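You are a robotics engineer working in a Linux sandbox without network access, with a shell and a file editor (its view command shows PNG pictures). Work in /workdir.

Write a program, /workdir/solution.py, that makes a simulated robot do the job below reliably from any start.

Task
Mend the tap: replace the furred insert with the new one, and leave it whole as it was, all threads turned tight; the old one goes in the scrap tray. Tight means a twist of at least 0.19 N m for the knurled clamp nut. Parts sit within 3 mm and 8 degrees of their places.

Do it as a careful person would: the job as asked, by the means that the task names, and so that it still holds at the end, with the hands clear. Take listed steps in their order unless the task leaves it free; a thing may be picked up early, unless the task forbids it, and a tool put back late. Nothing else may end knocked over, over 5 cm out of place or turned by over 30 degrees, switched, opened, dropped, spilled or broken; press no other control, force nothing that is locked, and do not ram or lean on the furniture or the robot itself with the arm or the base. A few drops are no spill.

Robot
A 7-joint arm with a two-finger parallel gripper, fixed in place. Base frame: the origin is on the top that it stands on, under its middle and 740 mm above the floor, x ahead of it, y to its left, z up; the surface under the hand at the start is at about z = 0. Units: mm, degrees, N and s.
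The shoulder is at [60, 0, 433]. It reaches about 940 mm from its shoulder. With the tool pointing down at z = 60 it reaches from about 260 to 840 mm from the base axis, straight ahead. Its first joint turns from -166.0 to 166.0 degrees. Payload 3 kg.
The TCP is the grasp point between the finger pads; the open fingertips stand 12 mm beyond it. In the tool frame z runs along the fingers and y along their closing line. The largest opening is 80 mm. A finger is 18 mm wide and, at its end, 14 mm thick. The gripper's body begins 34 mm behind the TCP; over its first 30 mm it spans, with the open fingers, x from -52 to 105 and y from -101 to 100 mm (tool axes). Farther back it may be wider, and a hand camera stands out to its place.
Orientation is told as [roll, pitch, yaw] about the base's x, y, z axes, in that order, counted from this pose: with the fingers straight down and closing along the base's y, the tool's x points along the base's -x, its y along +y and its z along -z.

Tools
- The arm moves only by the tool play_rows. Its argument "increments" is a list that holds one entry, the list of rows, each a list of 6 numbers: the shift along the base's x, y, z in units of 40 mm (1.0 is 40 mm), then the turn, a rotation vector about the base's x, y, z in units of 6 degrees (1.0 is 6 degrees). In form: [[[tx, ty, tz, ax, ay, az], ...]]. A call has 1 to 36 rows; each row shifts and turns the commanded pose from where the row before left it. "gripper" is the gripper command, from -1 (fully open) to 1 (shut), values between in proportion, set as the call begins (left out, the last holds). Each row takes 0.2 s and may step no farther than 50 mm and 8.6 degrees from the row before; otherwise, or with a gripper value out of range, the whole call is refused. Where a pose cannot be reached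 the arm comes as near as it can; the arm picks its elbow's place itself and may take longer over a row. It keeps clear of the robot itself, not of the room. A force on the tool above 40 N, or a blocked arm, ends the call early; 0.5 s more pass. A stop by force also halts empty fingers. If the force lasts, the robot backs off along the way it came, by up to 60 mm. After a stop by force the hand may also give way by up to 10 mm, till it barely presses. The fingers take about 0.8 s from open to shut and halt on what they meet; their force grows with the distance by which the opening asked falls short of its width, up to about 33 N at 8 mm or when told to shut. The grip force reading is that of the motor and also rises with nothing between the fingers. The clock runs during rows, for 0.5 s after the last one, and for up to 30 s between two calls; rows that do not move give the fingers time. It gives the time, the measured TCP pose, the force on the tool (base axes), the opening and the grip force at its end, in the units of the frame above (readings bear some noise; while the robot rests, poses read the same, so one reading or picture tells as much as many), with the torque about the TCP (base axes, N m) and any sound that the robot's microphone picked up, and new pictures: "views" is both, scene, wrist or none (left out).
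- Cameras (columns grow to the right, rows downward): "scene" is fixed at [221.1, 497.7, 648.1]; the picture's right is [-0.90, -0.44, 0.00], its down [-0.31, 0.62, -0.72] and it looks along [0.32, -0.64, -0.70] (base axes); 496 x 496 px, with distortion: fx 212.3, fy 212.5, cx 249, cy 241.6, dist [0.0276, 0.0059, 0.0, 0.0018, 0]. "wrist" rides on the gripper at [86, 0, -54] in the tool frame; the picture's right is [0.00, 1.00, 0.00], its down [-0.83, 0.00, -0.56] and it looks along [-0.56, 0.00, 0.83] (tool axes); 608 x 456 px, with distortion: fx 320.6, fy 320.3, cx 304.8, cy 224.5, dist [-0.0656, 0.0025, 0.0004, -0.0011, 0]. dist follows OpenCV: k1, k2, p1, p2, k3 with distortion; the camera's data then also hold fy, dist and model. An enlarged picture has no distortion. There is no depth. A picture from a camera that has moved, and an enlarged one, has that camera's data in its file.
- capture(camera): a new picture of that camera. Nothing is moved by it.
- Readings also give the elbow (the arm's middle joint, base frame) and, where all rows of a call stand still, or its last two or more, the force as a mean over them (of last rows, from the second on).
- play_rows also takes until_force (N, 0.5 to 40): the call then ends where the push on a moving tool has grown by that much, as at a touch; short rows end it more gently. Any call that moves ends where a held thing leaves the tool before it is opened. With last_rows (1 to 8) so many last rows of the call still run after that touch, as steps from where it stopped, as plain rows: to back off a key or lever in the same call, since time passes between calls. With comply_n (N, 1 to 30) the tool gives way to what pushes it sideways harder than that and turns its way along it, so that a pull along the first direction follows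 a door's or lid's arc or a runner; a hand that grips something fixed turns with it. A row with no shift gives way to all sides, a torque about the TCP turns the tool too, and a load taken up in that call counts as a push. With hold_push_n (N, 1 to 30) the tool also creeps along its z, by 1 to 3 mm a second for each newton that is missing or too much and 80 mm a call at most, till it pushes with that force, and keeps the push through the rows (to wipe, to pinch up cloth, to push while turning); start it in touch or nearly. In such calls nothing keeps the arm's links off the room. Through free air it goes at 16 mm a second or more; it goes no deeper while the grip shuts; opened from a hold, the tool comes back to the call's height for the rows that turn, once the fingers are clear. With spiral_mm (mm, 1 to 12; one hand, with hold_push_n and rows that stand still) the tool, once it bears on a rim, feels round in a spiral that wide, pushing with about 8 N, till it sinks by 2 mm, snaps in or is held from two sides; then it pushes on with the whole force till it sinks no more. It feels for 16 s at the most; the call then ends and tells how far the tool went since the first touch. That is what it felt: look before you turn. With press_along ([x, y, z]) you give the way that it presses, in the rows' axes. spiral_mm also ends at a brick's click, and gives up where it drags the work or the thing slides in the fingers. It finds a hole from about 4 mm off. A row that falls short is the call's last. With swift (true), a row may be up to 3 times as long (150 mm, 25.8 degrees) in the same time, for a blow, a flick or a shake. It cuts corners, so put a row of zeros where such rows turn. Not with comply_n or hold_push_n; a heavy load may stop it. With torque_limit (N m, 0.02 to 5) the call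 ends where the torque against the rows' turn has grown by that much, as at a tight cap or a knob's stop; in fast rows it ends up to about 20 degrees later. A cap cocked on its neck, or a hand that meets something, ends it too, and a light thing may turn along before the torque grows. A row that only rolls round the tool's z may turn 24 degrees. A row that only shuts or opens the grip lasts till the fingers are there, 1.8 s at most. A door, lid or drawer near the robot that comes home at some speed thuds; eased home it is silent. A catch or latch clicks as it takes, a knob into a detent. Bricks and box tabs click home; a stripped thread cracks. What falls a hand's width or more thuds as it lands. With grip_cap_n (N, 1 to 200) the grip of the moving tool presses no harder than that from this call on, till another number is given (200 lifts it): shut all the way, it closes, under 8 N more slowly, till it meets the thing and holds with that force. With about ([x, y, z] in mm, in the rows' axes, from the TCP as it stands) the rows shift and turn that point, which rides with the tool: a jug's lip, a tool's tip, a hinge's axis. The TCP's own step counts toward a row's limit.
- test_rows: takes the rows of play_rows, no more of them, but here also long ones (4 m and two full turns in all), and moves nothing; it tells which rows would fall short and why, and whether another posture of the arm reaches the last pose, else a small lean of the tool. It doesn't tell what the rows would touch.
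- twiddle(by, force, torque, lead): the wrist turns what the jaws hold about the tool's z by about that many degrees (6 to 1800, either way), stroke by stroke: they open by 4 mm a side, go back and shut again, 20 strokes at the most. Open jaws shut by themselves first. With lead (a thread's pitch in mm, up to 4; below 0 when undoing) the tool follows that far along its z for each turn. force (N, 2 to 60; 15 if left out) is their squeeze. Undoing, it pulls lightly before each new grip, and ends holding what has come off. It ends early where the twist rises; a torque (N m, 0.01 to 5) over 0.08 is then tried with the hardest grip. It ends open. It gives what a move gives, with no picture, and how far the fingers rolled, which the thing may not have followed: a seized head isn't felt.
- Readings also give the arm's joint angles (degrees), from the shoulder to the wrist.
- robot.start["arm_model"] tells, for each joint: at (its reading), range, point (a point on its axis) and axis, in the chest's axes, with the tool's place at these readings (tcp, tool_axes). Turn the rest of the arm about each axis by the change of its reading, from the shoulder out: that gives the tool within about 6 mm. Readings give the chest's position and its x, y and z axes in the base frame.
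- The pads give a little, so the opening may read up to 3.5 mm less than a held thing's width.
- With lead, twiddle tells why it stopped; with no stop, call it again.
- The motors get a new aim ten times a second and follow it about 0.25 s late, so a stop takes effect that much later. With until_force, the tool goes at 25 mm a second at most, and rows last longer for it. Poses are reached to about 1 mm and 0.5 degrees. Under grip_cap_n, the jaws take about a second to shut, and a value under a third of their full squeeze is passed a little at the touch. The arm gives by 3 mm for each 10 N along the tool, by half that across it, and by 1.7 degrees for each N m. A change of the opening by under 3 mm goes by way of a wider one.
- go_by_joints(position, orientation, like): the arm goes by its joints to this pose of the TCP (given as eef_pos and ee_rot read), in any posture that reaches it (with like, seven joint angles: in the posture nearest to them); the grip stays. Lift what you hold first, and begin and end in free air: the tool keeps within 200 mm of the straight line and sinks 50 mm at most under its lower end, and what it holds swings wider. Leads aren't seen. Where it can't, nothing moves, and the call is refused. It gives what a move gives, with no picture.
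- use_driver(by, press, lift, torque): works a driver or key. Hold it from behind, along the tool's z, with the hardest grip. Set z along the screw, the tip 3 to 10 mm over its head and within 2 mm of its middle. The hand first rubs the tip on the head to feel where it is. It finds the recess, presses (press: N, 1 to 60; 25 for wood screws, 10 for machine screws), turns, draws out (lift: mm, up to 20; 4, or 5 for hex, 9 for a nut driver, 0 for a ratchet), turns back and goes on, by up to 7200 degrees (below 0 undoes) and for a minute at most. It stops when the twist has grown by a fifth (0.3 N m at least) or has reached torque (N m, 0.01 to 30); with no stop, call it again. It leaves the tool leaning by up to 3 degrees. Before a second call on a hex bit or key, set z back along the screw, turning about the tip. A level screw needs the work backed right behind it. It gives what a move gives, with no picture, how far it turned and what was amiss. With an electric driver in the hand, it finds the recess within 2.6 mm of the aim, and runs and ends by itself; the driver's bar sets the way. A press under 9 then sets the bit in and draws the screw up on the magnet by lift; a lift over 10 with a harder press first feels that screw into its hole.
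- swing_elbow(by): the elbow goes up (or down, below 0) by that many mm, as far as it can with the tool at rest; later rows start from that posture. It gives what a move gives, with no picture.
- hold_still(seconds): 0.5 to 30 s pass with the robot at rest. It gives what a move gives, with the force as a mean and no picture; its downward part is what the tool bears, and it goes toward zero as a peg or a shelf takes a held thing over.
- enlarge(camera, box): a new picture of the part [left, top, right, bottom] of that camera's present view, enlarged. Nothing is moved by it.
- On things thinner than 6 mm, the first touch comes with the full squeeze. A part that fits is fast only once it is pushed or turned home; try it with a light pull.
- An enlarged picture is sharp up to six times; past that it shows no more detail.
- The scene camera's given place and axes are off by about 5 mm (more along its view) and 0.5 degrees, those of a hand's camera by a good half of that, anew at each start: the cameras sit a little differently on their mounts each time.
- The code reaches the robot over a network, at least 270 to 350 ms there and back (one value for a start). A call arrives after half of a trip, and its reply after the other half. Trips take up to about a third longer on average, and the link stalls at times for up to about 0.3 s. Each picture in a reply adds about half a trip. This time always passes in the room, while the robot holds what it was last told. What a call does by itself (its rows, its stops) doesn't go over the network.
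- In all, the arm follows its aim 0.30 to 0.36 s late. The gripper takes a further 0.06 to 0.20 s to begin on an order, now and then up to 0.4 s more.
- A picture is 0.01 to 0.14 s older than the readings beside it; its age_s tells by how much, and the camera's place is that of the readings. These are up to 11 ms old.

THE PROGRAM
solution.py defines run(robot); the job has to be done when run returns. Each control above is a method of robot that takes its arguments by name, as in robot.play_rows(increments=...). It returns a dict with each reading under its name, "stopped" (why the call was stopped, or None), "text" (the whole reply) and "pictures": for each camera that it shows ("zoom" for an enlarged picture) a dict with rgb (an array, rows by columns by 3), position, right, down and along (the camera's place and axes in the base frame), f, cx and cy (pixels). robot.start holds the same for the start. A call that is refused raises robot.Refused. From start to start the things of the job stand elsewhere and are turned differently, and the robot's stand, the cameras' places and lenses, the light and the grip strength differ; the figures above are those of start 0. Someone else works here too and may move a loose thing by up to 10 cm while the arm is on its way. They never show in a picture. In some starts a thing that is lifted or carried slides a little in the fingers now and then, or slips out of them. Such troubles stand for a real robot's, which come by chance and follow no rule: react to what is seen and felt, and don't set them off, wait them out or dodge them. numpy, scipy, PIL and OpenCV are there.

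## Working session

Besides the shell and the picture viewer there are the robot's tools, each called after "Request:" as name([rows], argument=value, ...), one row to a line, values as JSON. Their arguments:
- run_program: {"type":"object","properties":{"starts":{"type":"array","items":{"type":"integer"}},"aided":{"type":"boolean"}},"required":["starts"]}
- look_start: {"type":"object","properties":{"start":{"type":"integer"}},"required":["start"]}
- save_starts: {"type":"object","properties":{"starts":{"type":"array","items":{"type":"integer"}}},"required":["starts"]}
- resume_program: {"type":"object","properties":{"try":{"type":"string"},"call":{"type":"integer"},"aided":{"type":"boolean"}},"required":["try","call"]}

Start 0 reads:
time: 0.0
eef_pos: [250.4, 353.9, 378.8]
ee_rot: [0.0, 0.0, 0.0]
contact_force: [-0.2, -0.5, 0.5]
moment: [-0.01, 0.0, 0.01]
grip_width: 80.3
finger_force: 0.1
joint angles: [60.1, -21.6, 1.6, 149.6, 0.8, 52.0, 61.1]
elbow: [37.7, -35.0, 760.3]
chest position: [-0.1, 0.0, 433.1]
chest axes: [[1.0, 0.0002, 0.0], [-0.0002, 1.0, 0.0], [0.0, 0.0, 1.0]]
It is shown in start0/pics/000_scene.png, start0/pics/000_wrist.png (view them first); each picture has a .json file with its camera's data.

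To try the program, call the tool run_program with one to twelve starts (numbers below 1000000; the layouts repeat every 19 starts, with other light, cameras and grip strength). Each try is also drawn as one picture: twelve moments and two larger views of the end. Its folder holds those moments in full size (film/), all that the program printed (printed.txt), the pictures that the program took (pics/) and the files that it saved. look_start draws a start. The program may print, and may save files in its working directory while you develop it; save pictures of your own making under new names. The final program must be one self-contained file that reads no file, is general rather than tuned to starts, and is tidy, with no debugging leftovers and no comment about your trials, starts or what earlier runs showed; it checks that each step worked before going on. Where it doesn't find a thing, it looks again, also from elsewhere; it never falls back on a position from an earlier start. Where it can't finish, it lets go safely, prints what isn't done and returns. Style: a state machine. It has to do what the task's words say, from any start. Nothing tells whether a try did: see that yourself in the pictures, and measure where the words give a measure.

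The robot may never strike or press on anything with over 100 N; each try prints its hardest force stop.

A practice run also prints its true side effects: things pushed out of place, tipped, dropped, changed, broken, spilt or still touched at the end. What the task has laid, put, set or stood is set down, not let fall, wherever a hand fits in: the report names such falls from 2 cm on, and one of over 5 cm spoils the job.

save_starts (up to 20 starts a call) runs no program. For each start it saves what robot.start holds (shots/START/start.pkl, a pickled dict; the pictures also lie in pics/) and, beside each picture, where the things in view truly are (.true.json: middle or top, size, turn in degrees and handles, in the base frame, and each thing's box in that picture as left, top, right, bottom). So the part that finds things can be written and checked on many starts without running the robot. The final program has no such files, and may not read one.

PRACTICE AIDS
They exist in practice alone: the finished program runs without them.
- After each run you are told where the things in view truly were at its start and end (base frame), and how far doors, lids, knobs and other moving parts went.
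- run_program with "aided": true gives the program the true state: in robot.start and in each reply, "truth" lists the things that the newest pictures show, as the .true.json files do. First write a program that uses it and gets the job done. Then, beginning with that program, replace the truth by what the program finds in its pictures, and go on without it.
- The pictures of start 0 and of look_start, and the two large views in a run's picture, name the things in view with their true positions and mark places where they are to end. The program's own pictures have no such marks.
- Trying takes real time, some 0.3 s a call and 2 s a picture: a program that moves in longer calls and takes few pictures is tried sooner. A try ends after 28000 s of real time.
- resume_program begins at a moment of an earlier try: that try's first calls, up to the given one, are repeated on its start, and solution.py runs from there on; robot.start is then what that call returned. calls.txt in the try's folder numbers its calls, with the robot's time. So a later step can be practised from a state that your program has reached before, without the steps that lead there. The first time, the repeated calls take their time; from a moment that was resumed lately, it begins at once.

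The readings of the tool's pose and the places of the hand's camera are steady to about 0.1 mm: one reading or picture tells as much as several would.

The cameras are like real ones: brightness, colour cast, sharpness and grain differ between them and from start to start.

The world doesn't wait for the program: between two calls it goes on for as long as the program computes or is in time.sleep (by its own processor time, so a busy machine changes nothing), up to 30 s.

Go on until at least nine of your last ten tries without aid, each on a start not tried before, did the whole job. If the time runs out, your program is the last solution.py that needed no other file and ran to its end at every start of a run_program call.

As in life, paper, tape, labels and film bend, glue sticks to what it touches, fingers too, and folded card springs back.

```bash
cd /workdir; ls -laR . | head -50; cat start0/pics/*.json; nproc; free -g; python3 -c "import cv2, numpy, scipy; print(cv2.__version__, numpy.__version__, scipy.__version__)"
```

```text
.:
total 16
drwxr-xr-x  4 agent agent 4096 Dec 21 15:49 .
drwxr-xr-x 22 root  root  4096 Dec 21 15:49 ..
drwxr-xr-x  2 agent agent 4096 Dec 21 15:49 pics
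drwxr-xr-x  3 agent agent 4096 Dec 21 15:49 start0

./pics:
total 8
drwxr-xr-x 2 agent agent 4096 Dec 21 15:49 .
drwxr-xr-x 4 agent agent 4096 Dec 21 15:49 ..

./start0:
total 12
drwxr-xr-x 3 agent agent 4096 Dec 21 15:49 .
drwxr-xr-x 4 agent agent 4096 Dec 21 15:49 ..
drwxr-xr-x 2 agent agent 4096 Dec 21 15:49 pics

./start0/pics:
total 608
drwxr-xr-x 2 agent agent   4096 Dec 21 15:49 .
drwxr-xr-x 3 agent agent   4096 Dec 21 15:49 ..
-rw-r--r-- 1 agent agent    269 Jan  1  1970 000_scene.json
-rw-r--r-- 1 agent agent 285789 Jan  1  1970 000_scene.png
-rw-r--r-- 1 agent agent    272 Jan  1  1970 000_wrist.json
-rw-r--r-- 1 agent agent 316552 Jan  1  1970 000_wrist.png
{"position": [221.1, 497.7, 648.1], "right": [-0.8963, -0.4434, 0.0], "down": [-0.3092, 0.625, -0.7168], "along": [0.3178, -0.6424, -0.6973], "f": 212.3, "cx": 249.0, "cy": 241.6, "fy": 212.5, "dist": [0.0276, 0.0059, 0.0, 0.0018, 0], "model": "radial", "age_s": 0.081}{"position": [164.5, 353.9, 432.2], "right": [-0.0004, 1.0, -0.001], "down": [0.8264, 0.0008, 0.5631], "along": [0.5631, -0.0005, -0.8264], "f": 320.6, "cx": 304.8, "cy": 224.5, "fy": 320.3, "dist": [-0.0656, 0.0025, 0.0004, -0.0011, 0], "model": "radial", "age_s": 0.015}2
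               total        used        free      shared  buff/cache   available
Mem:               3           0           3           0           0           3
Swap:              0           0           0
4.12.0 2.3.5 1.16.1
```

View /workdir/start0/pics/000_scene.png

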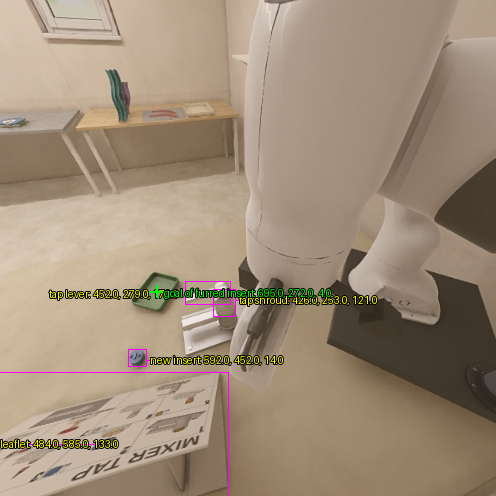

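View /workdir/start0/pics/000_wrist.png

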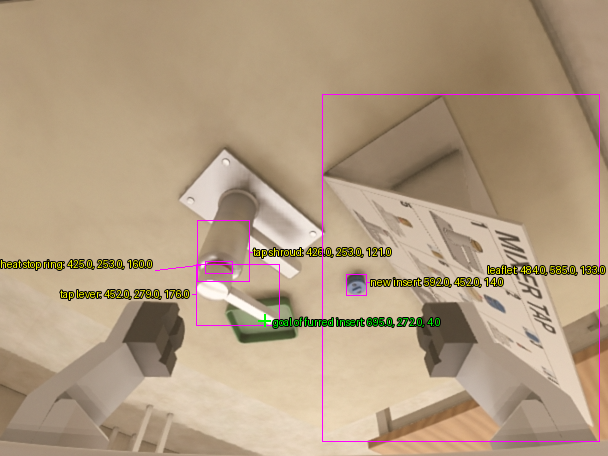

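Request:
save_starts(starts=[0,1,2,3,4,5,6,7,8,9,10,11,12,13,14,15,16,17,18])

```text
shots/0: start.pkl, pics/000_scene.true.json, pics/000_wrist.true.json
shots/1: start.pkl, pics/000_scene.true.json, pics/000_wrist.true.json
shots/2: start.pkl, pics/000_scene.true.json, pics/000_wrist.true.json
shots/3: start.pkl, pics/000_scene.true.json, pics/000_wrist.true.json
shots/4: start.pkl, pics/000_scene.true.json, pics/000_wrist.true.json
shots/5: start.pkl, pics/000_scene.true.json, pics/000_wrist.true.json
shots/6: start.pkl, pics/000_scene.true.json, pics/000_wrist.true.json
shots/7: start.pkl, pics/000_scene.true.json, pics/000_wrist.true.json
shots/8: start.pkl, pics/000_scene.true.json, pics/000_wrist.true.json
shots/9: start.pkl, pics/000_scene.true.json, pics/000_wrist.true.json
shots/10: start.pkl, pics/000_scene.true.json, pics/000_wrist.true.json
shots/11: start.pkl, pics/000_scene.true.json, pics/000_wrist.true.json
shots/12: start.pkl, pics/000_scene.true.json, pics/000_wrist.true.json
shots/13: start.pkl, pics/000_scene.true.json, pics/000_wrist.true.json
shots/14: start.pkl, pics/000_scene.true.json, pics/000_wrist.true.json
shots/15: start.pkl, pics/000_scene.true.json, pics/000_wrist.true.json
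shots/16: start.pkl, pics/000_scene.true.json, pics/000_wrist.true.json
shots/17: start.pkl, pics/000_scene.true.json, pics/000_wrist.true.json
shots/18: start.pkl, pics/000_scene.true.json, pics/000_wrist.true.json
```

Request:
look_start(start=1)

```text
time: 0.0
eef_pos: [394.1, -283.0, 442.8]
ee_rot: [0.0, 0.0, 0.0]
contact_force: [-0.6, 0.0, 0.4]
moment: [-0.04, -0.02, 0.04]
grip_width: 79.9
finger_force: 0.2
joint angles: [-0.2, -24.5, -36.8, 137.2, -16.1, 63.9, -27.2]
elbow: [-11.6, -49.8, 748.1]
chest position: [-0.1, -0.1, 433.2]
chest axes: [[1.0, 0.0, 0.0], [0.0, 1.0, 0.0], [0.0, 0.0, 1.0]]
pictures: runs/002_start1/pics/000_scene.png, runs/002_start1/pics/000_wrist.png
```

```bash
cd /workdir; ls shots/0 shots/0/pics; cat shots/0/pics/000_scene.true.json; echo; cat shots/0/pics/000_wrist.true.json; echo; python3 -c "
import pickle
d=pickle.load(open('shots/0/start.pkl','rb'))
for k,v in d.items():
    if k=='pictures':
        for c,p in v.items(): print(c,{a:(b.shape if hasattr(b,'shape') and b.ndim>1 else b) for a,b in p.items()})
    else: print(k,repr(v))
"
```

```text
shots/0:
pics
start.pkl

shots/0/pics:
000_scene.json
000_scene.png
000_scene.true.json
000_wrist.json
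000_wrist.png
000_wrist.true.json
{"time_s": 0.0, "things": [{"name": "new insert", "centre": [592.0, 452.0, 14.0], "size": [35.0, 35.0, 28.0], "yaw": -59.0, "tilt": 0, "foot_top_z": [0.0, 28.0], "box": [128, 349, 146, 366]}, {"name": "tap shroud", "centre": [426.0, 253.0, 121.0], "size": [56.0, 56.0, 66.0], "yaw": 45.0, "tilt": 0, "foot_top_z": [88.0, 154.0], "box": [213, 289, 235, 316]}, {"name": "heat stop ring", "centre": [425.0, 253.0, 160.0], "size": [33.0, 33.0, 8.0], "yaw": 45.0, "tilt": 2, "foot_top_z": [156.0, 165.0]}, {"name": "tap lever", "centre": [452.0, 279.0, 176.0], "size": [111.0, 38.0, 26.0], "yaw": 45.0, "tilt": 3, "foot_top_z": [160.0, 191.0], "box": [185, 281, 230, 304]}, {"name": "scrap tray", "top": [695.0, 272.0, 4.0], "size": [118.0, 98.0], "yaw": -80.0}, {"name": "leaflet", "centre": [484.0, 585.0, 133.0], "size": [420.0, 193.0, 265.0], "yaw": 37.0, "tilt": 0, "foot_top_z": [0.0, 265.0], "box": [-20, 372, 228, 512]}]}
{"time_s": 0.0, "things": [{"name": "new insert", "centre": [592.0, 452.0, 14.0], "size": [35.0, 35.0, 28.0], "yaw": -59.0, "tilt": 0, "foot_top_z": [0.0, 28.0], "box": [346, 274, 366, 295]}, {"name": "tap shroud", "centre": [426.0, 253.0, 121.0], "size": [56.0, 56.0, 66.0], "yaw": 45.0, "tilt": 0, "foot_top_z": [88.0, 154.0], "box": [197, 220, 249, 281]}, {"name": "heat stop ring", "centre": [425.0, 253.0, 160.0], "size": [33.0, 33.0, 8.0], "yaw": 45.0, "tilt": 2, "foot_top_z": [156.0, 165.0], "box": [205, 261, 232, 273]}, {"name": "tap lever", "centre": [452.0, 279.0, 176.0], "size": [111.0, 38.0, 26.0], "yaw": 45.0, "tilt": 3, "foot_top_z": [160.0, 191.0], "box": [196, 264, 279, 325]}, {"name": "scrap tray", "top": [695.0, 272.0, 4.0], "size": [118.0, 98.0], "yaw": -80.0}, {"name": "leaflet", "centre": [484.0, 585.0, 133.0], "size":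 [420.0, 193.0, 265.0], "yaw": 37.0, "tilt": 0, "foot_top_z": [0.0, 265.0], "box": [322, 94, 599, 441]}]}
stopped None
text 'time: 0.0\neef_pos: [250.4, 353.9, 378.8]\nee_rot: [0.0, 0.0, 0.0]\ncontact_force: [-0.2, -0.5, 0.5]\nmoment: [-0.01, 0.0, 0.01]\ngrip_width: 80.3\nfinger_force: 0.1\njoint angles: [60.1, -21.6, 1.6, 149.6, 0.8, 52.0, 61.1]\nelbow: [37.7, -35.0, 760.3]\nchest position: [-0.1, 0.0, 433.1]\nchest axes: [[1.0, 0.0002, 0.0], [-0.0002, 1.0, 0.0], [0.0, 0.0, 1.0]]'
time 0.0
eef_pos [250.4, 353.9, 378.8]
ee_rot [0.0, 0.0, 0.0]
contact_force [-0.2, -0.5, 0.5]
moment [-0.01, 0.0, 0.01]
grip_width 80.3
finger_force 0.1
joint angles [60.1, -21.6, 1.6, 149.6, 0.8, 52.0, 61.1]
elbow [37.7, -35.0, 760.3]
chest position [-0.1, 0.0, 433.1]
chest axes [[1.0, 0.0002, 0.0], [-0.0002, 1.0, 0.0], [0.0, 0.0, 1.0]]
scene {'position': array([221.1, 497.7, 648.1]), 'right': array([-0.8963, -0.4434,  0.    ]), 'down': array([-0.3092,  0.625 , -0.7168]), 'along': array([ 0.3178, -0.6424, -0.6973]), 'f': 212.3, 'cx': 249.0, 'cy': 241.6, 'fy': 212.5, 'dist': array([0.0276, 0.0059, 0.    , 0.0018, 0.    ]), 'model': 'radial', 'age_s': 0.081, 'rgb': (496, 496, 3)}
wrist {'position': array([164.5, 353.9, 432.2]), 'right': array([-4.e-04,  1.e+00, -1.e-03]), 'down': array([8.264e-01, 8.000e-04, 5.631e-01]), 'along': array([ 5.631e-01, -5.000e-04, -8.264e-01]), 'f': 320.6, 'cx': 304.8, 'cy': 224.5, 'fy': 320.3, 'dist': array([-0.0656,  0.0025,  0.0004, -0.0011,  0.    ]), 'model': 'radial', 'age_s': 0.015, 'rgb': (456, 608, 3)}
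arm_model {'at': [60.06, -21.6, 1.62, 149.58, 0.76, 52.02, 61.09], 'range': [[-164.0, 164.0], [-99.0, 99.0], [-164.0, 164.0], [6.0, 174.0], [-164.0, 164.0], [-33.0, 179.0], [-209.0, 119.0]], 'point': [[60.0, 0.0, 0.0], [60.0, 0.0, 0.0], [1.9, -100.8, 293.8], [38.2, -33.2, 324.2], [208.0, 276.8, 152.9], [208.0, 276.8, 152.9], [250.5, 353.8, 45.9]], 'axis': [[0.0, 0.0, 1.0], [-0.8666, 0.499, 0.0], [-0.1837, -0.319, 0.9298], [-0.8793, 0.4761, -0.0104], [0.3809, 0.6901, -0.6154], [-0.8755, 0.4832, 0.0], [0.0, 0.0, -1.0]], 'slides': [False, False, False, False, False, False, False], 'tcp': [250.5, 353.8, -54.1], 'tool_axes': [[-1.0, -0.0002, 0.0], [-0.0002, 1.0, 0.0], [0.0, 0.0, -1.0]]}
```

View /workdir/runs/002_start1/pics/000_scene.png

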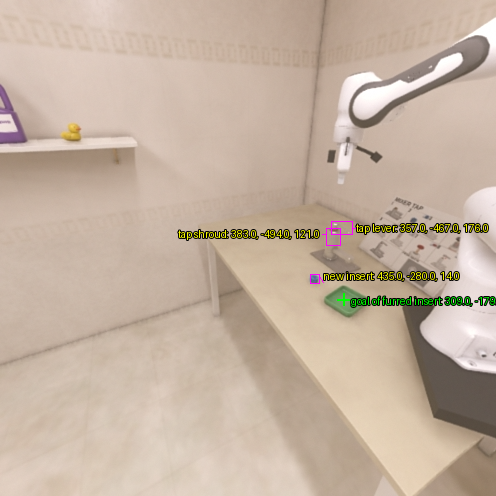

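View /workdir/runs/002_start1/pics/000_wrist.png

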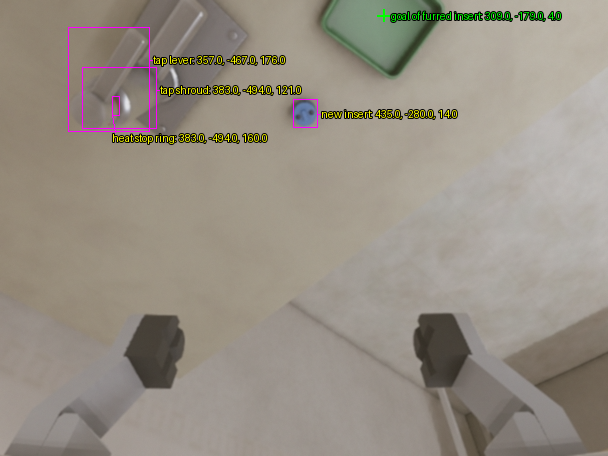

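```bash
cd /workdir; cat > lst.py <<'E'
import json,pickle,numpy as np
from PIL import Image
for s in range(19):
    d=pickle.load(open(f'shots/{s}/start.pkl','rb'))
    th={}
    for c in('scene','wrist'):
        for t in json.load(open(f'shots/{s}/pics/000_{c}.true.json'))['things']: th[t['name']]=t
    print(s,'eef',d['eef_pos'],d['ee_rot'],'cam',d['pictures']['scene']['position'],d['pictures']['scene']['f'],d['pictures']['wrist']['f'], d['pictures']['scene']['rgb'].shape,d['pictures']['wrist']['rgb'].shape)
    for n,t in th.items(): print('    ',n,t.get('centre',t.get('top')),t['size'],t['yaw'],t.get('tilt'),t.get('foot_top_z'))
for c in('scene','wrist'):
  for k in range(2):
    ims=[Image.open(f'shots/{s}/pics/000_{c}.png') for s in range(k*10,min(19,k*10+10))]
    W,H=500,500 if c=='scene' else 380
    M=Image.new('RGB',(W*4,H*3))
    for i,im in enumerate(ims):
        im=im.copy();im.thumbnail((W,H));M.paste(im,((i%4)*W,(i//4)*H))
    M.save(f'pics/m_{c}{k}.png')
E
python3 lst.py
```

```text
0 eef [250.4, 353.9, 378.8] [0.0, 0.0, 0.0] cam [221.1 497.7 648.1] 212.3 320.6 (496, 496, 3) (456, 608, 3)
     new insert [592.0, 452.0, 14.0] [35.0, 35.0, 28.0] -59.0 0 [0.0, 28.0]
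     tap shroud [426.0, 253.0, 121.0] [56.0, 56.0, 66.0] 45.0 0 [88.0, 154.0]
     heat stop ring [425.0, 253.0, 160.0] [33.0, 33.0, 8.0] 45.0 2 [156.0, 165.0]
     tap lever [452.0, 279.0, 176.0] [111.0, 38.0, 26.0] 45.0 3 [160.0, 191.0]
     scrap tray [695.0, 272.0, 4.0] [118.0, 98.0] -80.0 None None
     leaflet [484.0, 585.0, 133.0] [420.0, 193.0, 265.0] 37.0 0 [0.0, 265.0]
1 eef [394.1, -283.0, 442.8] [0.0, 0.0, 0.0] cam [401.  647.1 648.9] 255.0 320.6 (496, 496, 3) (456, 608, 3)
     new insert [435.0, -280.0, 14.0] [35.0, 35.0, 28.0] 18.0 0 [0.0, 28.0]
     tap shroud [383.0, -494.0, 121.0] [56.0, 56.0, 66.0] 135.0 0 [88.0, 154.0]
     heat stop ring [383.0, -494.0, 160.0] [33.0, 33.0, 8.0] 135.0 2 [156.0, 165.0]
     tap lever [357.0, -467.0, 176.0] [111.0, 38.0, 26.0] 135.0 3 [160.0, 191.0]
     scrap tray [309.0, -179.0, 4.0] [118.0, 98.0] -122.0 None None
2 eef [442.0, 53.5, 446.0] [0.0, 0.0, 0.0] cam [399.8 647.1 808.5] 238.4 320.6 (496, 496, 3) (456, 608, 3)
     new insert [335.0, 77.0, 14.0] [35.0, 35.0, 28.0] -111.0 0 [0.0, 28.0]
     tap shroud [570.0, -78.0, 121.0] [56.0, 56.0, 66.0] 180.0 0 [88.0, 154.0]
     heat stop ring [570.0, -78.0, 160.0] [33.0, 33.0, 8.0] -180.0 2 [156.0, 165.0]
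     tap lever [533.0, -78.0, 176.0] [111.0, 38.0, 26.0] 180.0 3 [160.0, 191.0]
     scrap tray [260.0, -108.0, 4.0] [118.0, 98.0] 180.0 None None
3 eef [502.1, 202.8, 400.5] [0.0, 0.0, 0.0] cam [220.8 647.7 647.9] 178.2 320.6 (496, 496, 3) (456, 608, 3)
     new insert [653.0, 414.0, 14.0] [35.0, 35.0, 28.0] 62.0 0 [0.0, 28.0]
     tap shroud [355.0, 324.0, 121.0] [56.0, 56.0, 66.0] 45.0 0 [88.0, 154.0]
     tap lever [381.0, 350.0, 176.0] [111.0, 38.0, 26.0] 45.0 3 [160.0, 191.0]
     scrap tray [553.0, 564.0, 4.0] [118.0, 98.0] 45.0 None None
4 eef [309.0, -383.7, 452.4] [0.0, 0.0, 0.0] cam [ 52.  647.2 649.6] 230.9 320.6 (496, 496, 3) (456, 608, 3)
     new insert [332.0, -108.0, 14.0] [35.0, 35.0, 28.0] -124.0 0 [0.0, 28.0]
     tap shroud [419.0, -458.0, 121.0] [56.0, 56.0, 66.0] 135.0 0 [88.0, 154.0]
     tap lever [393.0, -432.0, 176.0] [111.0, 38.0, 26.0] 135.0 3 [160.0, 191.0]
     scrap tray [419.0, -254.0, 4.0] [118.0, 98.0] 82.0 None None
5 eef [-118.9, 526.5, 365.6] [0.0, 0.0, 0.0] cam [ 400.3 -497.1  648.5] 189.3 320.6 (496, 496, 3) (456, 608, 3)
     new insert [71.0, 600.0, 14.0] [35.0, 35.0, 28.0] 70.0 0 [0.0, 28.0]
     tap shroud [143.0, 536.0, 121.0] [56.0, 56.0, 66.0] 45.0 0 [88.0, 154.0]
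     heat stop ring [143.0, 536.0, 160.0] [33.0, 33.0, 8.0] 45.0 2 [156.0, 165.0]
     tap lever [169.0, 562.0, 176.0] [111.0, 38.0, 26.0] 45.0 3 [160.0, 191.0]
     scrap tray [341.0, 776.0, 4.0] [118.0, 98.0] 45.0 None None
6 eef [178.0, -511.4, 406.2] [0.0, 0.0, 0.0] cam [219.9 496.8 649.1] 231.9 320.6 (496, 496, 3) (456, 608, 3)
     new insert [431.0, -175.0, 14.0] [35.0, 35.0, 28.0] 51.0 0 [0.0, 28.0]
     tap shroud [454.0, -423.0, 121.0] [56.0, 56.0, 66.0] 135.0 0 [88.0, 154.0]
     heat stop ring [454.0, -423.0, 160.0] [33.0, 33.0, 8.0] 135.0 2 [156.0, 165.0]
     tap lever [428.0, -397.0, 176.0] [111.0, 38.0, 26.0] 135.0 3 [160.0, 191.0]
     scrap tray [214.0, -225.0, 4.0] [118.0, 98.0] 135.0 None None
     leaflet [85.0, -428.0, 133.0] [420.0, 193.0, 265.0] 154.0 0 [0.0, 265.0]
7 eef [398.1, 140.7, 434.9] [0.0, 0.0, 0.0] cam [399.7 498.4 807.4] 246.4 320.6 (496, 496, 3) (456, 608, 3)
     new insert [343.0, 496.0, 14.0] [35.0, 35.0, 28.0] -122.0 0 [0.0, 28.0]
     tap shroud [423.0, 383.0, 121.0] [56.0, 56.0, 66.0] -135.0 0 [88.0, 154.0]
     heat stop ring [423.0, 383.0, 160.0] [33.0, 33.0, 8.0] -135.0 2 [156.0, 165.0]
     tap lever [397.0, 357.0, 176.0] [111.0, 38.0, 26.0] -135.0 3 [160.0, 191.0]
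     scrap tray [225.0, 143.0, 4.0] [118.0, 98.0] -135.0 None None
     leaflet [454.0, -43.0, 133.0] [420.0, 193.0, 265.0] -140.0 0 [0.0, 265.0]
8 eef [82.7, 390.0, 407.0] [0.0, 0.0, 0.0] cam [ 398.2 -497.2  809.1] 242.7 320.6 (496, 496, 3) (456, 608, 3)
     new insert [244.0, 434.0, 14.0] [35.0, 35.0, 28.0] 134.0 0 [0.0, 28.0]
     tap shroud [278.0, 620.0, 121.0] [56.0, 56.0, 66.0] -90.0 0 [88.0, 154.0]
     heat stop ring [278.0, 620.0, 160.0] [33.0, 33.0, 8.0] -90.0 2 [156.0, 165.0]
     tap lever [278.0, 583.0, 176.0] [111.0, 38.0, 26.0] -90.0 3 [160.0, 191.0]
     scrap tray [308.0, 310.0, 4.0] [118.0, 98.0] -90.0 None None
9 eef [484.7, 224.4, 440.6] [0.0, 0.0, 0.0] cam [ 400.9 -646.6  650.6] 189.3 320.6 (496, 496, 3) (456, 608, 3)
     new insert [581.0, 458.0, 14.0] [35.0, 35.0, 28.0] 153.0 0 [0.0, 28.0]
     tap shroud [284.0, 395.0, 121.0] [56.0, 56.0, 66.0] 45.0 0 [88.0, 154.0]
     tap lever [310.0, 421.0, 176.0] [111.0, 38.0, 26.0] 45.0 3 [160.0, 191.0]
     scrap tray [482.0, 635.0, 4.0] [118.0, 98.0] 45.0 None None
10 eef [266.1, 348.7, 452.4] [0.0, 0.0, 0.0] cam [ 51.9 647.9 648.4] 206.7 320.6 (496, 496, 3) (456, 608, 3)
     new insert [512.0, 261.0, 14.0] [35.0, 35.0, 28.0] -48.0 0 [0.0, 28.0]
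     tap shroud [635.0, 171.0, 121.0] [56.0, 56.0, 66.0] -135.0 0 [88.0, 154.0]
     heat stop ring [635.0, 171.0, 160.0] [33.0, 33.0, 8.0] -135.0 2 [156.0, 165.0]
     tap lever [609.0, 145.0, 176.0] [111.0, 38.0, 26.0] -135.0 3 [160.0, 191.0]
     scrap tray [437.0, -69.0, 4.0] [118.0, 98.0] -135.0 None None
11 eef [441.1, 219.5, 459.3] [0.0, 0.0, 0.0] cam [ 219.6 -496.7  649.5] 248.5 320.6 (496, 496, 3) (456, 608, 3)
     new insert [312.0, 557.0, 14.0] [35.0, 35.0, 28.0] 147.0 0 [0.0, 28.0]
     tap shroud [143.0, 465.0, 121.0] [56.0, 56.0, 66.0] 45.0 0 [88.0, 154.0]
     tap lever [169.0, 491.0, 176.0] [111.0, 38.0, 26.0] 45.0 3 [160.0, 191.0]
     scrap tray [341.0, 706.0, 4.0] [118.0, 98.0] 45.0 None None
12 eef [135.8, -374.5, 361.6] [0.0, 0.0, 0.0] cam [400.4 496.7 649.3] 201.0 320.6 (496, 496, 3) (456, 608, 3)
     new insert [353.0, -294.0, 14.0] [35.0, 35.0, 28.0] 79.0 0 [0.0, 28.0]
     tap shroud [419.0, -458.0, 121.0] [56.0, 56.0, 66.0] 135.0 0 [88.0, 154.0]
     heat stop ring [419.0, -458.0, 160.0] [33.0, 33.0, 8.0] 135.0 2 [156.0, 165.0]
     tap lever [393.0, -432.0, 176.0] [111.0, 38.0, 26.0] 135.0 3 [160.0, 191.0]
     scrap tray [178.0, -260.0, 13.0] [130.0, 110.0, 25.0] 135.0 0 [0.0, 25.0]
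     leaflet [-40.0, -384.0, 133.0] [420.0, 193.0, 265.0] 149.0 0 [0.0, 265.0]
13 eef [331.1, 249.4, 370.2] [0.0, 0.0, 0.0] cam [ 219.6 -647.3  648.2] 182.5 320.6 (496, 496, 3) (456, 608, 3)
     new insert [103.0, 402.0, 14.0] [35.0, 35.0, 28.0] 95.0 0 [0.0, 28.0]
     tap shroud [178.0, 620.0, 121.0] [56.0, 56.0, 66.0] -90.0 0 [88.0, 154.0]
     tap lever [178.0, 583.0, 176.0] [111.0, 38.0, 26.0] -90.0 3 [160.0, 191.0]
     scrap tray [208.0, 310.0, 13.0] [130.0, 110.0, 25.0] -90.0 0 [0.0, 25.0]
     leaflet [433.0, 353.0, 133.0] [420.0, 193.0, 265.0] -92.0 0 [0.0, 265.0]
14 eef [477.6, 180.1, 452.9] [0.0, 0.0, 0.0] cam [ 401.4 -497.3  648.8] 245.2 320.6 (496, 496, 3) (456, 608, 3)
     new insert [587.0, 35.0, 14.0] [35.0, 35.0, 28.0] 165.0 0 [0.0, 28.0]
     tap shroud [480.0, 178.0, 121.0] [56.0, 56.0, 66.0] 0.0 0 [88.0, 154.0]
     tap lever [517.0, 178.0, 176.0] [111.0, 38.0, 26.0] 0.0 3 [160.0, 191.0]
     scrap tray [790.0, 208.0, 4.0] [118.0, 98.0] 0.0 None None
15 eef [504.9, -184.5, 443.2] [0.0, 0.0, 0.0] cam [ 50.  646.6 649.3] 200.6 320.6 (496, 496, 3) (456, 608, 3)
     new insert [404.0, 21.0, 14.0] [35.0, 35.0, 28.0] 51.0 0 [0.0, 28.0]
     tap shroud [570.0, -78.0, 121.0] [56.0, 56.0, 66.0] -180.0 0 [88.0, 154.0]
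     tap lever [533.0, -78.0, 176.0] [111.0, 38.0, 26.0] 180.0 3 [160.0, 191.0]
     scrap tray [260.0, -108.0, 4.0] [118.0, 98.0] -180.0 None None
16 eef [-225.0, -360.9, 377.1] [0.0, 0.0, 0.0] cam [ 397.5 -498.8  648.2] 225.0 320.6 (496, 496, 3) (456, 608, 3)
     new insert [87.0, -455.0, 14.0] [35.0, 35.0, 28.0] 22.0 0 [0.0, 28.0]
     tap shroud [72.0, -620.0, 121.0] [56.0, 56.0, 66.0] 90.0 0 [88.0, 154.0]
     tap lever [72.0, -583.0, 176.0] [111.0, 38.0, 26.0] 90.0 3 [160.0, 191.0]
     scrap tray [42.0, -310.0, 4.0] [118.0, 98.0] 90.0 None None
     leaflet [-185.0, -433.0, 133.0] [420.0, 193.0, 265.0] 95.0 0 [0.0, 265.0]
17 eef [186.7, -470.4, 442.4] [0.0, 0.0, 0.0] cam [400.5 646.6 649.7] 244.4 320.6 (496, 496, 3) (456, 608, 3)
     new insert [526.0, -332.0, 14.0] [35.0, 35.0, 28.0] -122.0 0 [0.0, 28.0]
     tap shroud [454.0, -423.0, 121.0] [56.0, 56.0, 66.0] 135.0 0 [88.0, 154.0]
     heat stop ring [454.0, -423.0, 160.0] [33.0, 33.0, 8.0] 135.0 2 [156.0, 165.0]
     tap lever [428.0, -397.0, 176.0] [111.0, 38.0, 26.0] 135.0 3 [160.0, 191.0]
     scrap tray [380.0, -192.0, 4.0] [118.0, 98.0] 148.0 None None
     leaflet [48.0, -472.0, 133.0] [420.0, 193.0, 265.0] 141.0 0 [0.0, 265.0]
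18 eef [459.3, 190.9, 433.9] [0.0, 0.0, 0.0] cam [220.6 646.8 649.1] 254.8 320.6 (496, 496, 3) (456, 608, 3)
     new insert [311.0, 120.0, 14.0] [35.0, 35.0, 28.0] 28.0 0 [0.0, 28.0]
     tap shroud [570.0, -78.0, 121.0] [56.0, 56.0, 66.0] 180.0 0 [88.0, 154.0]
     heat stop ring [570.0, -78.0, 160.0] [33.0, 33.0, 8.0] -180.0 2 [156.0, 165.0]
     tap lever [533.0, -78.0, 176.0] [111.0, 38.0, 26.0] 180.0 3 [160.0, 191.0]
     scrap tray [260.0, -108.0, 4.0] [118.0, 98.0] 180.0 None None
```

View /workdir/pics/m_scene0.png

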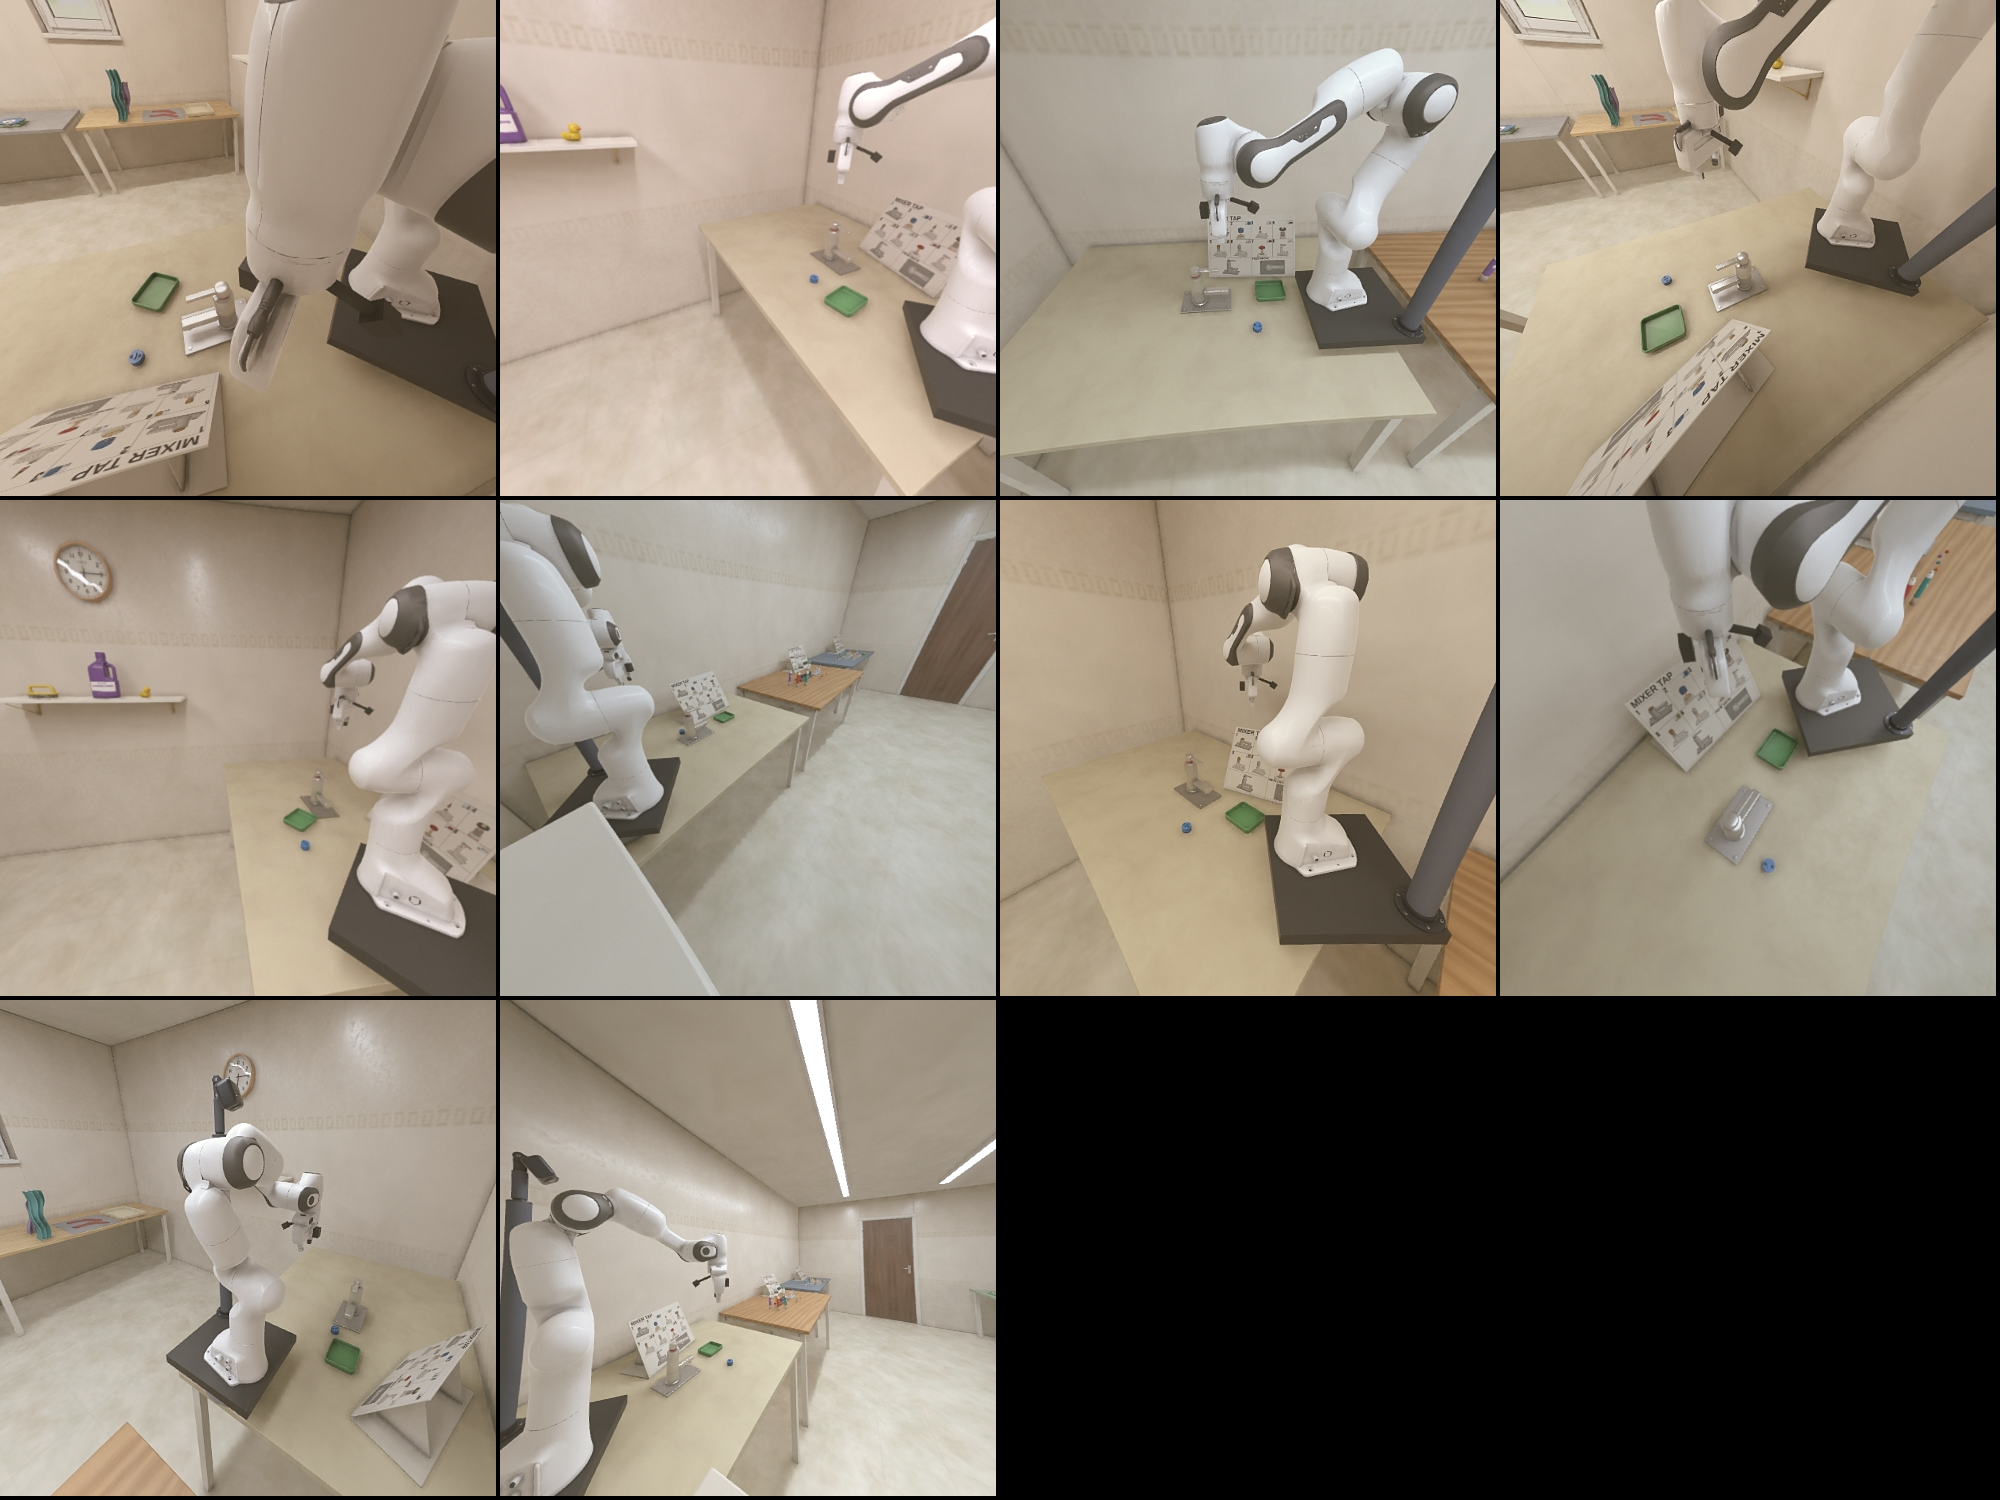

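View /workdir/pics/m_wrist0.png

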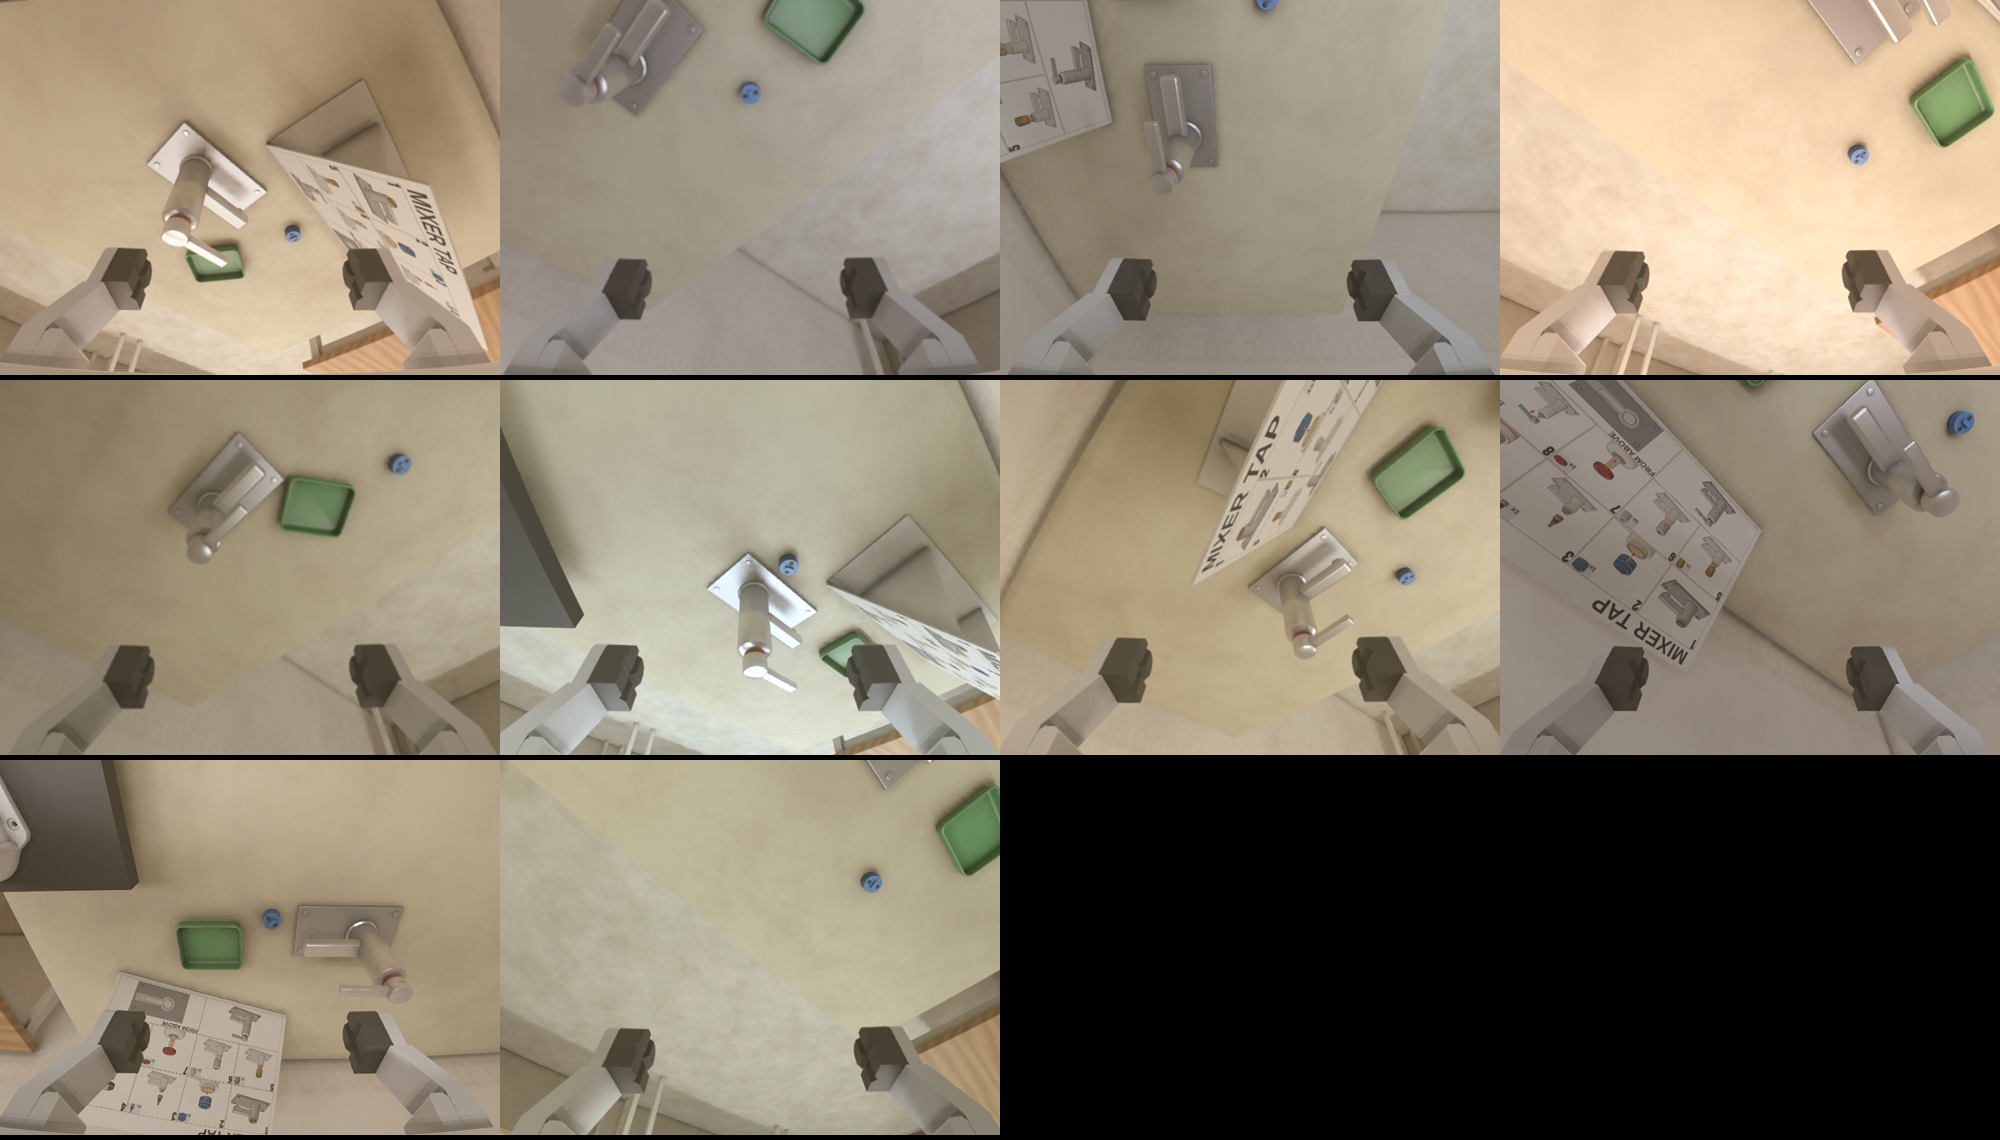

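View /workdir/pics/m_wrist1.png

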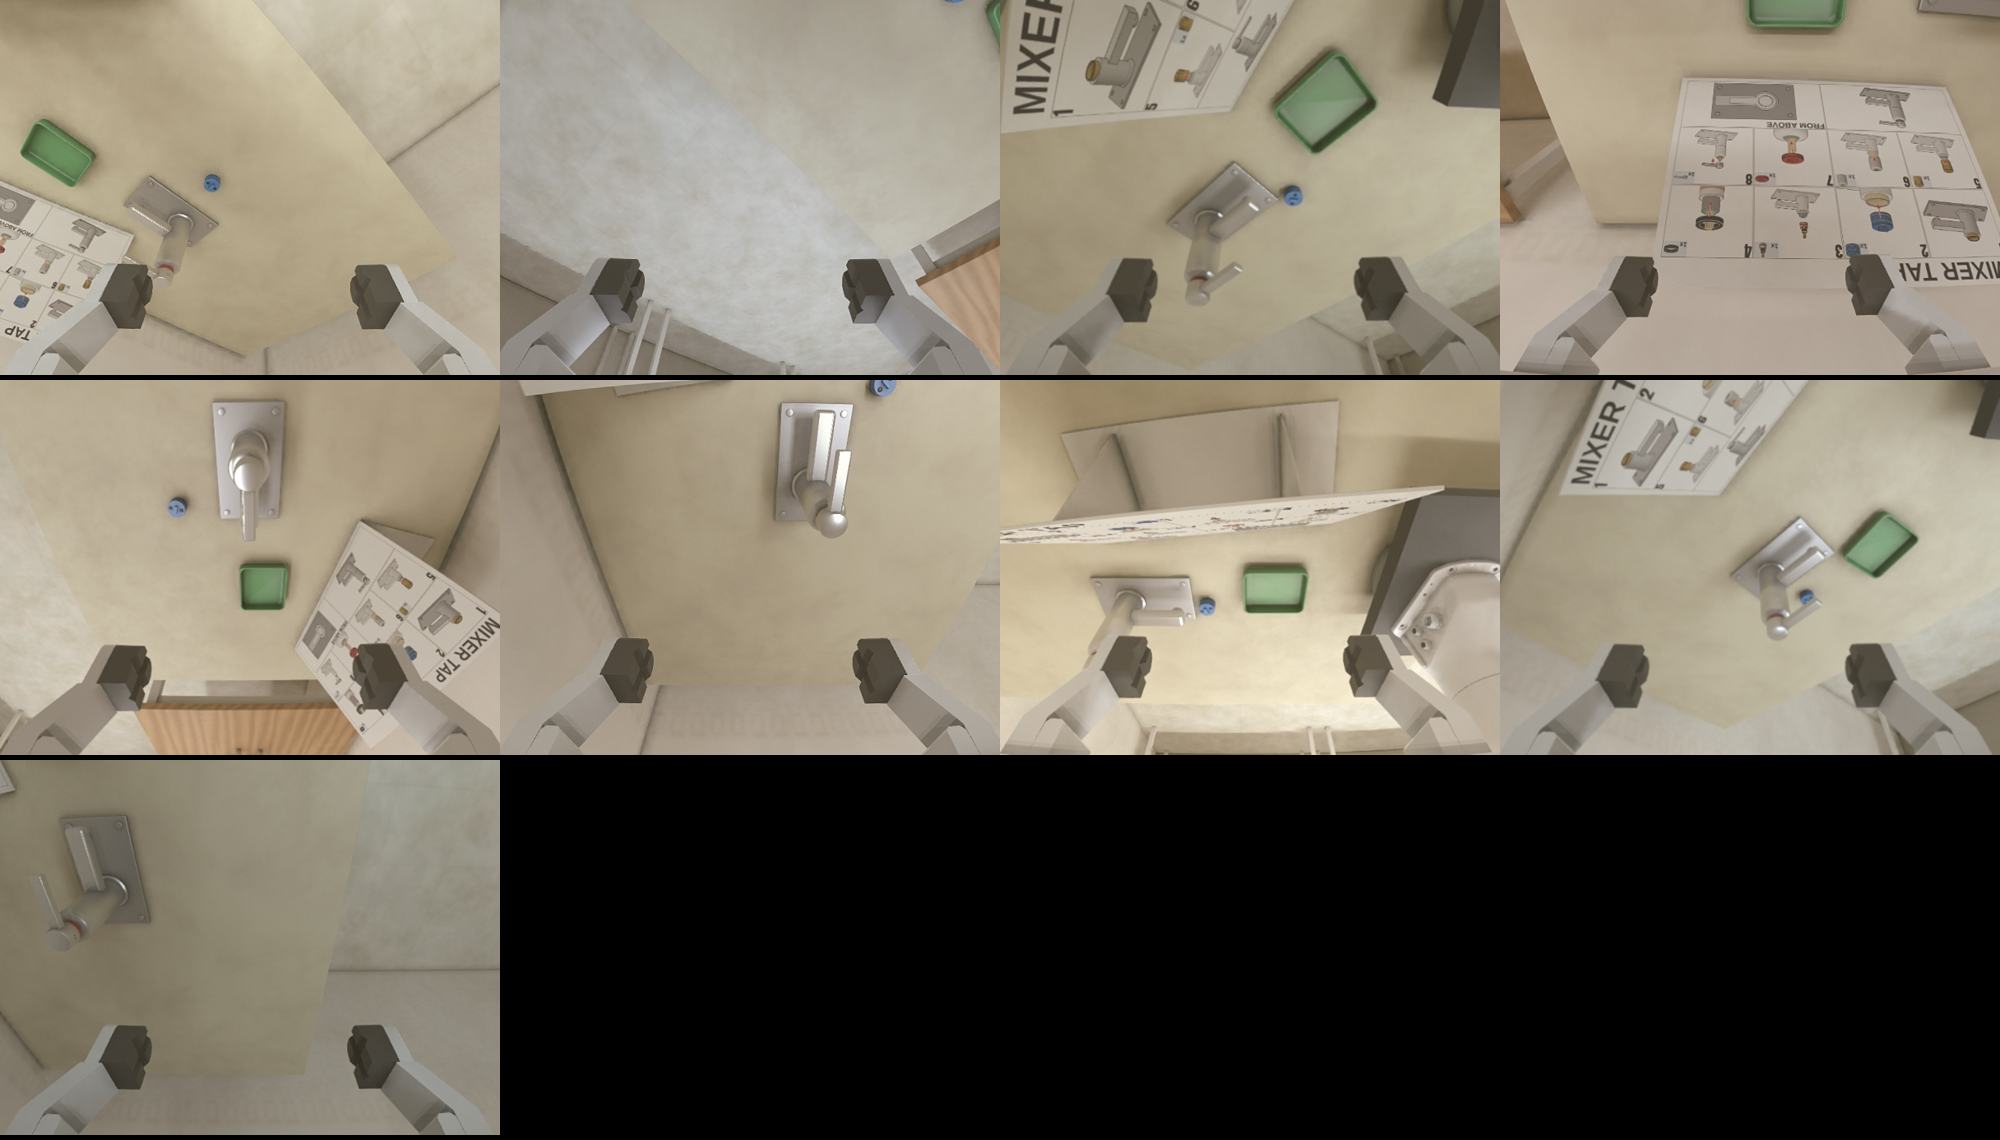

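```bash
cd /workdir; cat > solution.py <<'E'
import numpy as np
from PIL import Image
def run(robot):
    print(robot.start.get('truth'))
    k=0
    for box in ([190,90,590,390],[420,220,560,325],[330,220,470,325],[260,220,380,325],[190,220,310,325],[460,150,570,235],[380,150,480,235],[290,150,390,235],[205,150,305,235],[210,90,390,170],[390,90,560,170]):
        r=robot.enlarge(camera='wrist',box=box)
        print(r['text'], r['pictures'].keys())
        p=r['pictures']['zoom']
        print({a:(b.shape if hasattr(b,'shape') and b.ndim>1 else b) for a,b in p.items()})
        Image.fromarray(p['rgb'][::-1,::-1]).save(f'z{k}.png');k+=1
E
```

```text
(no output)
```

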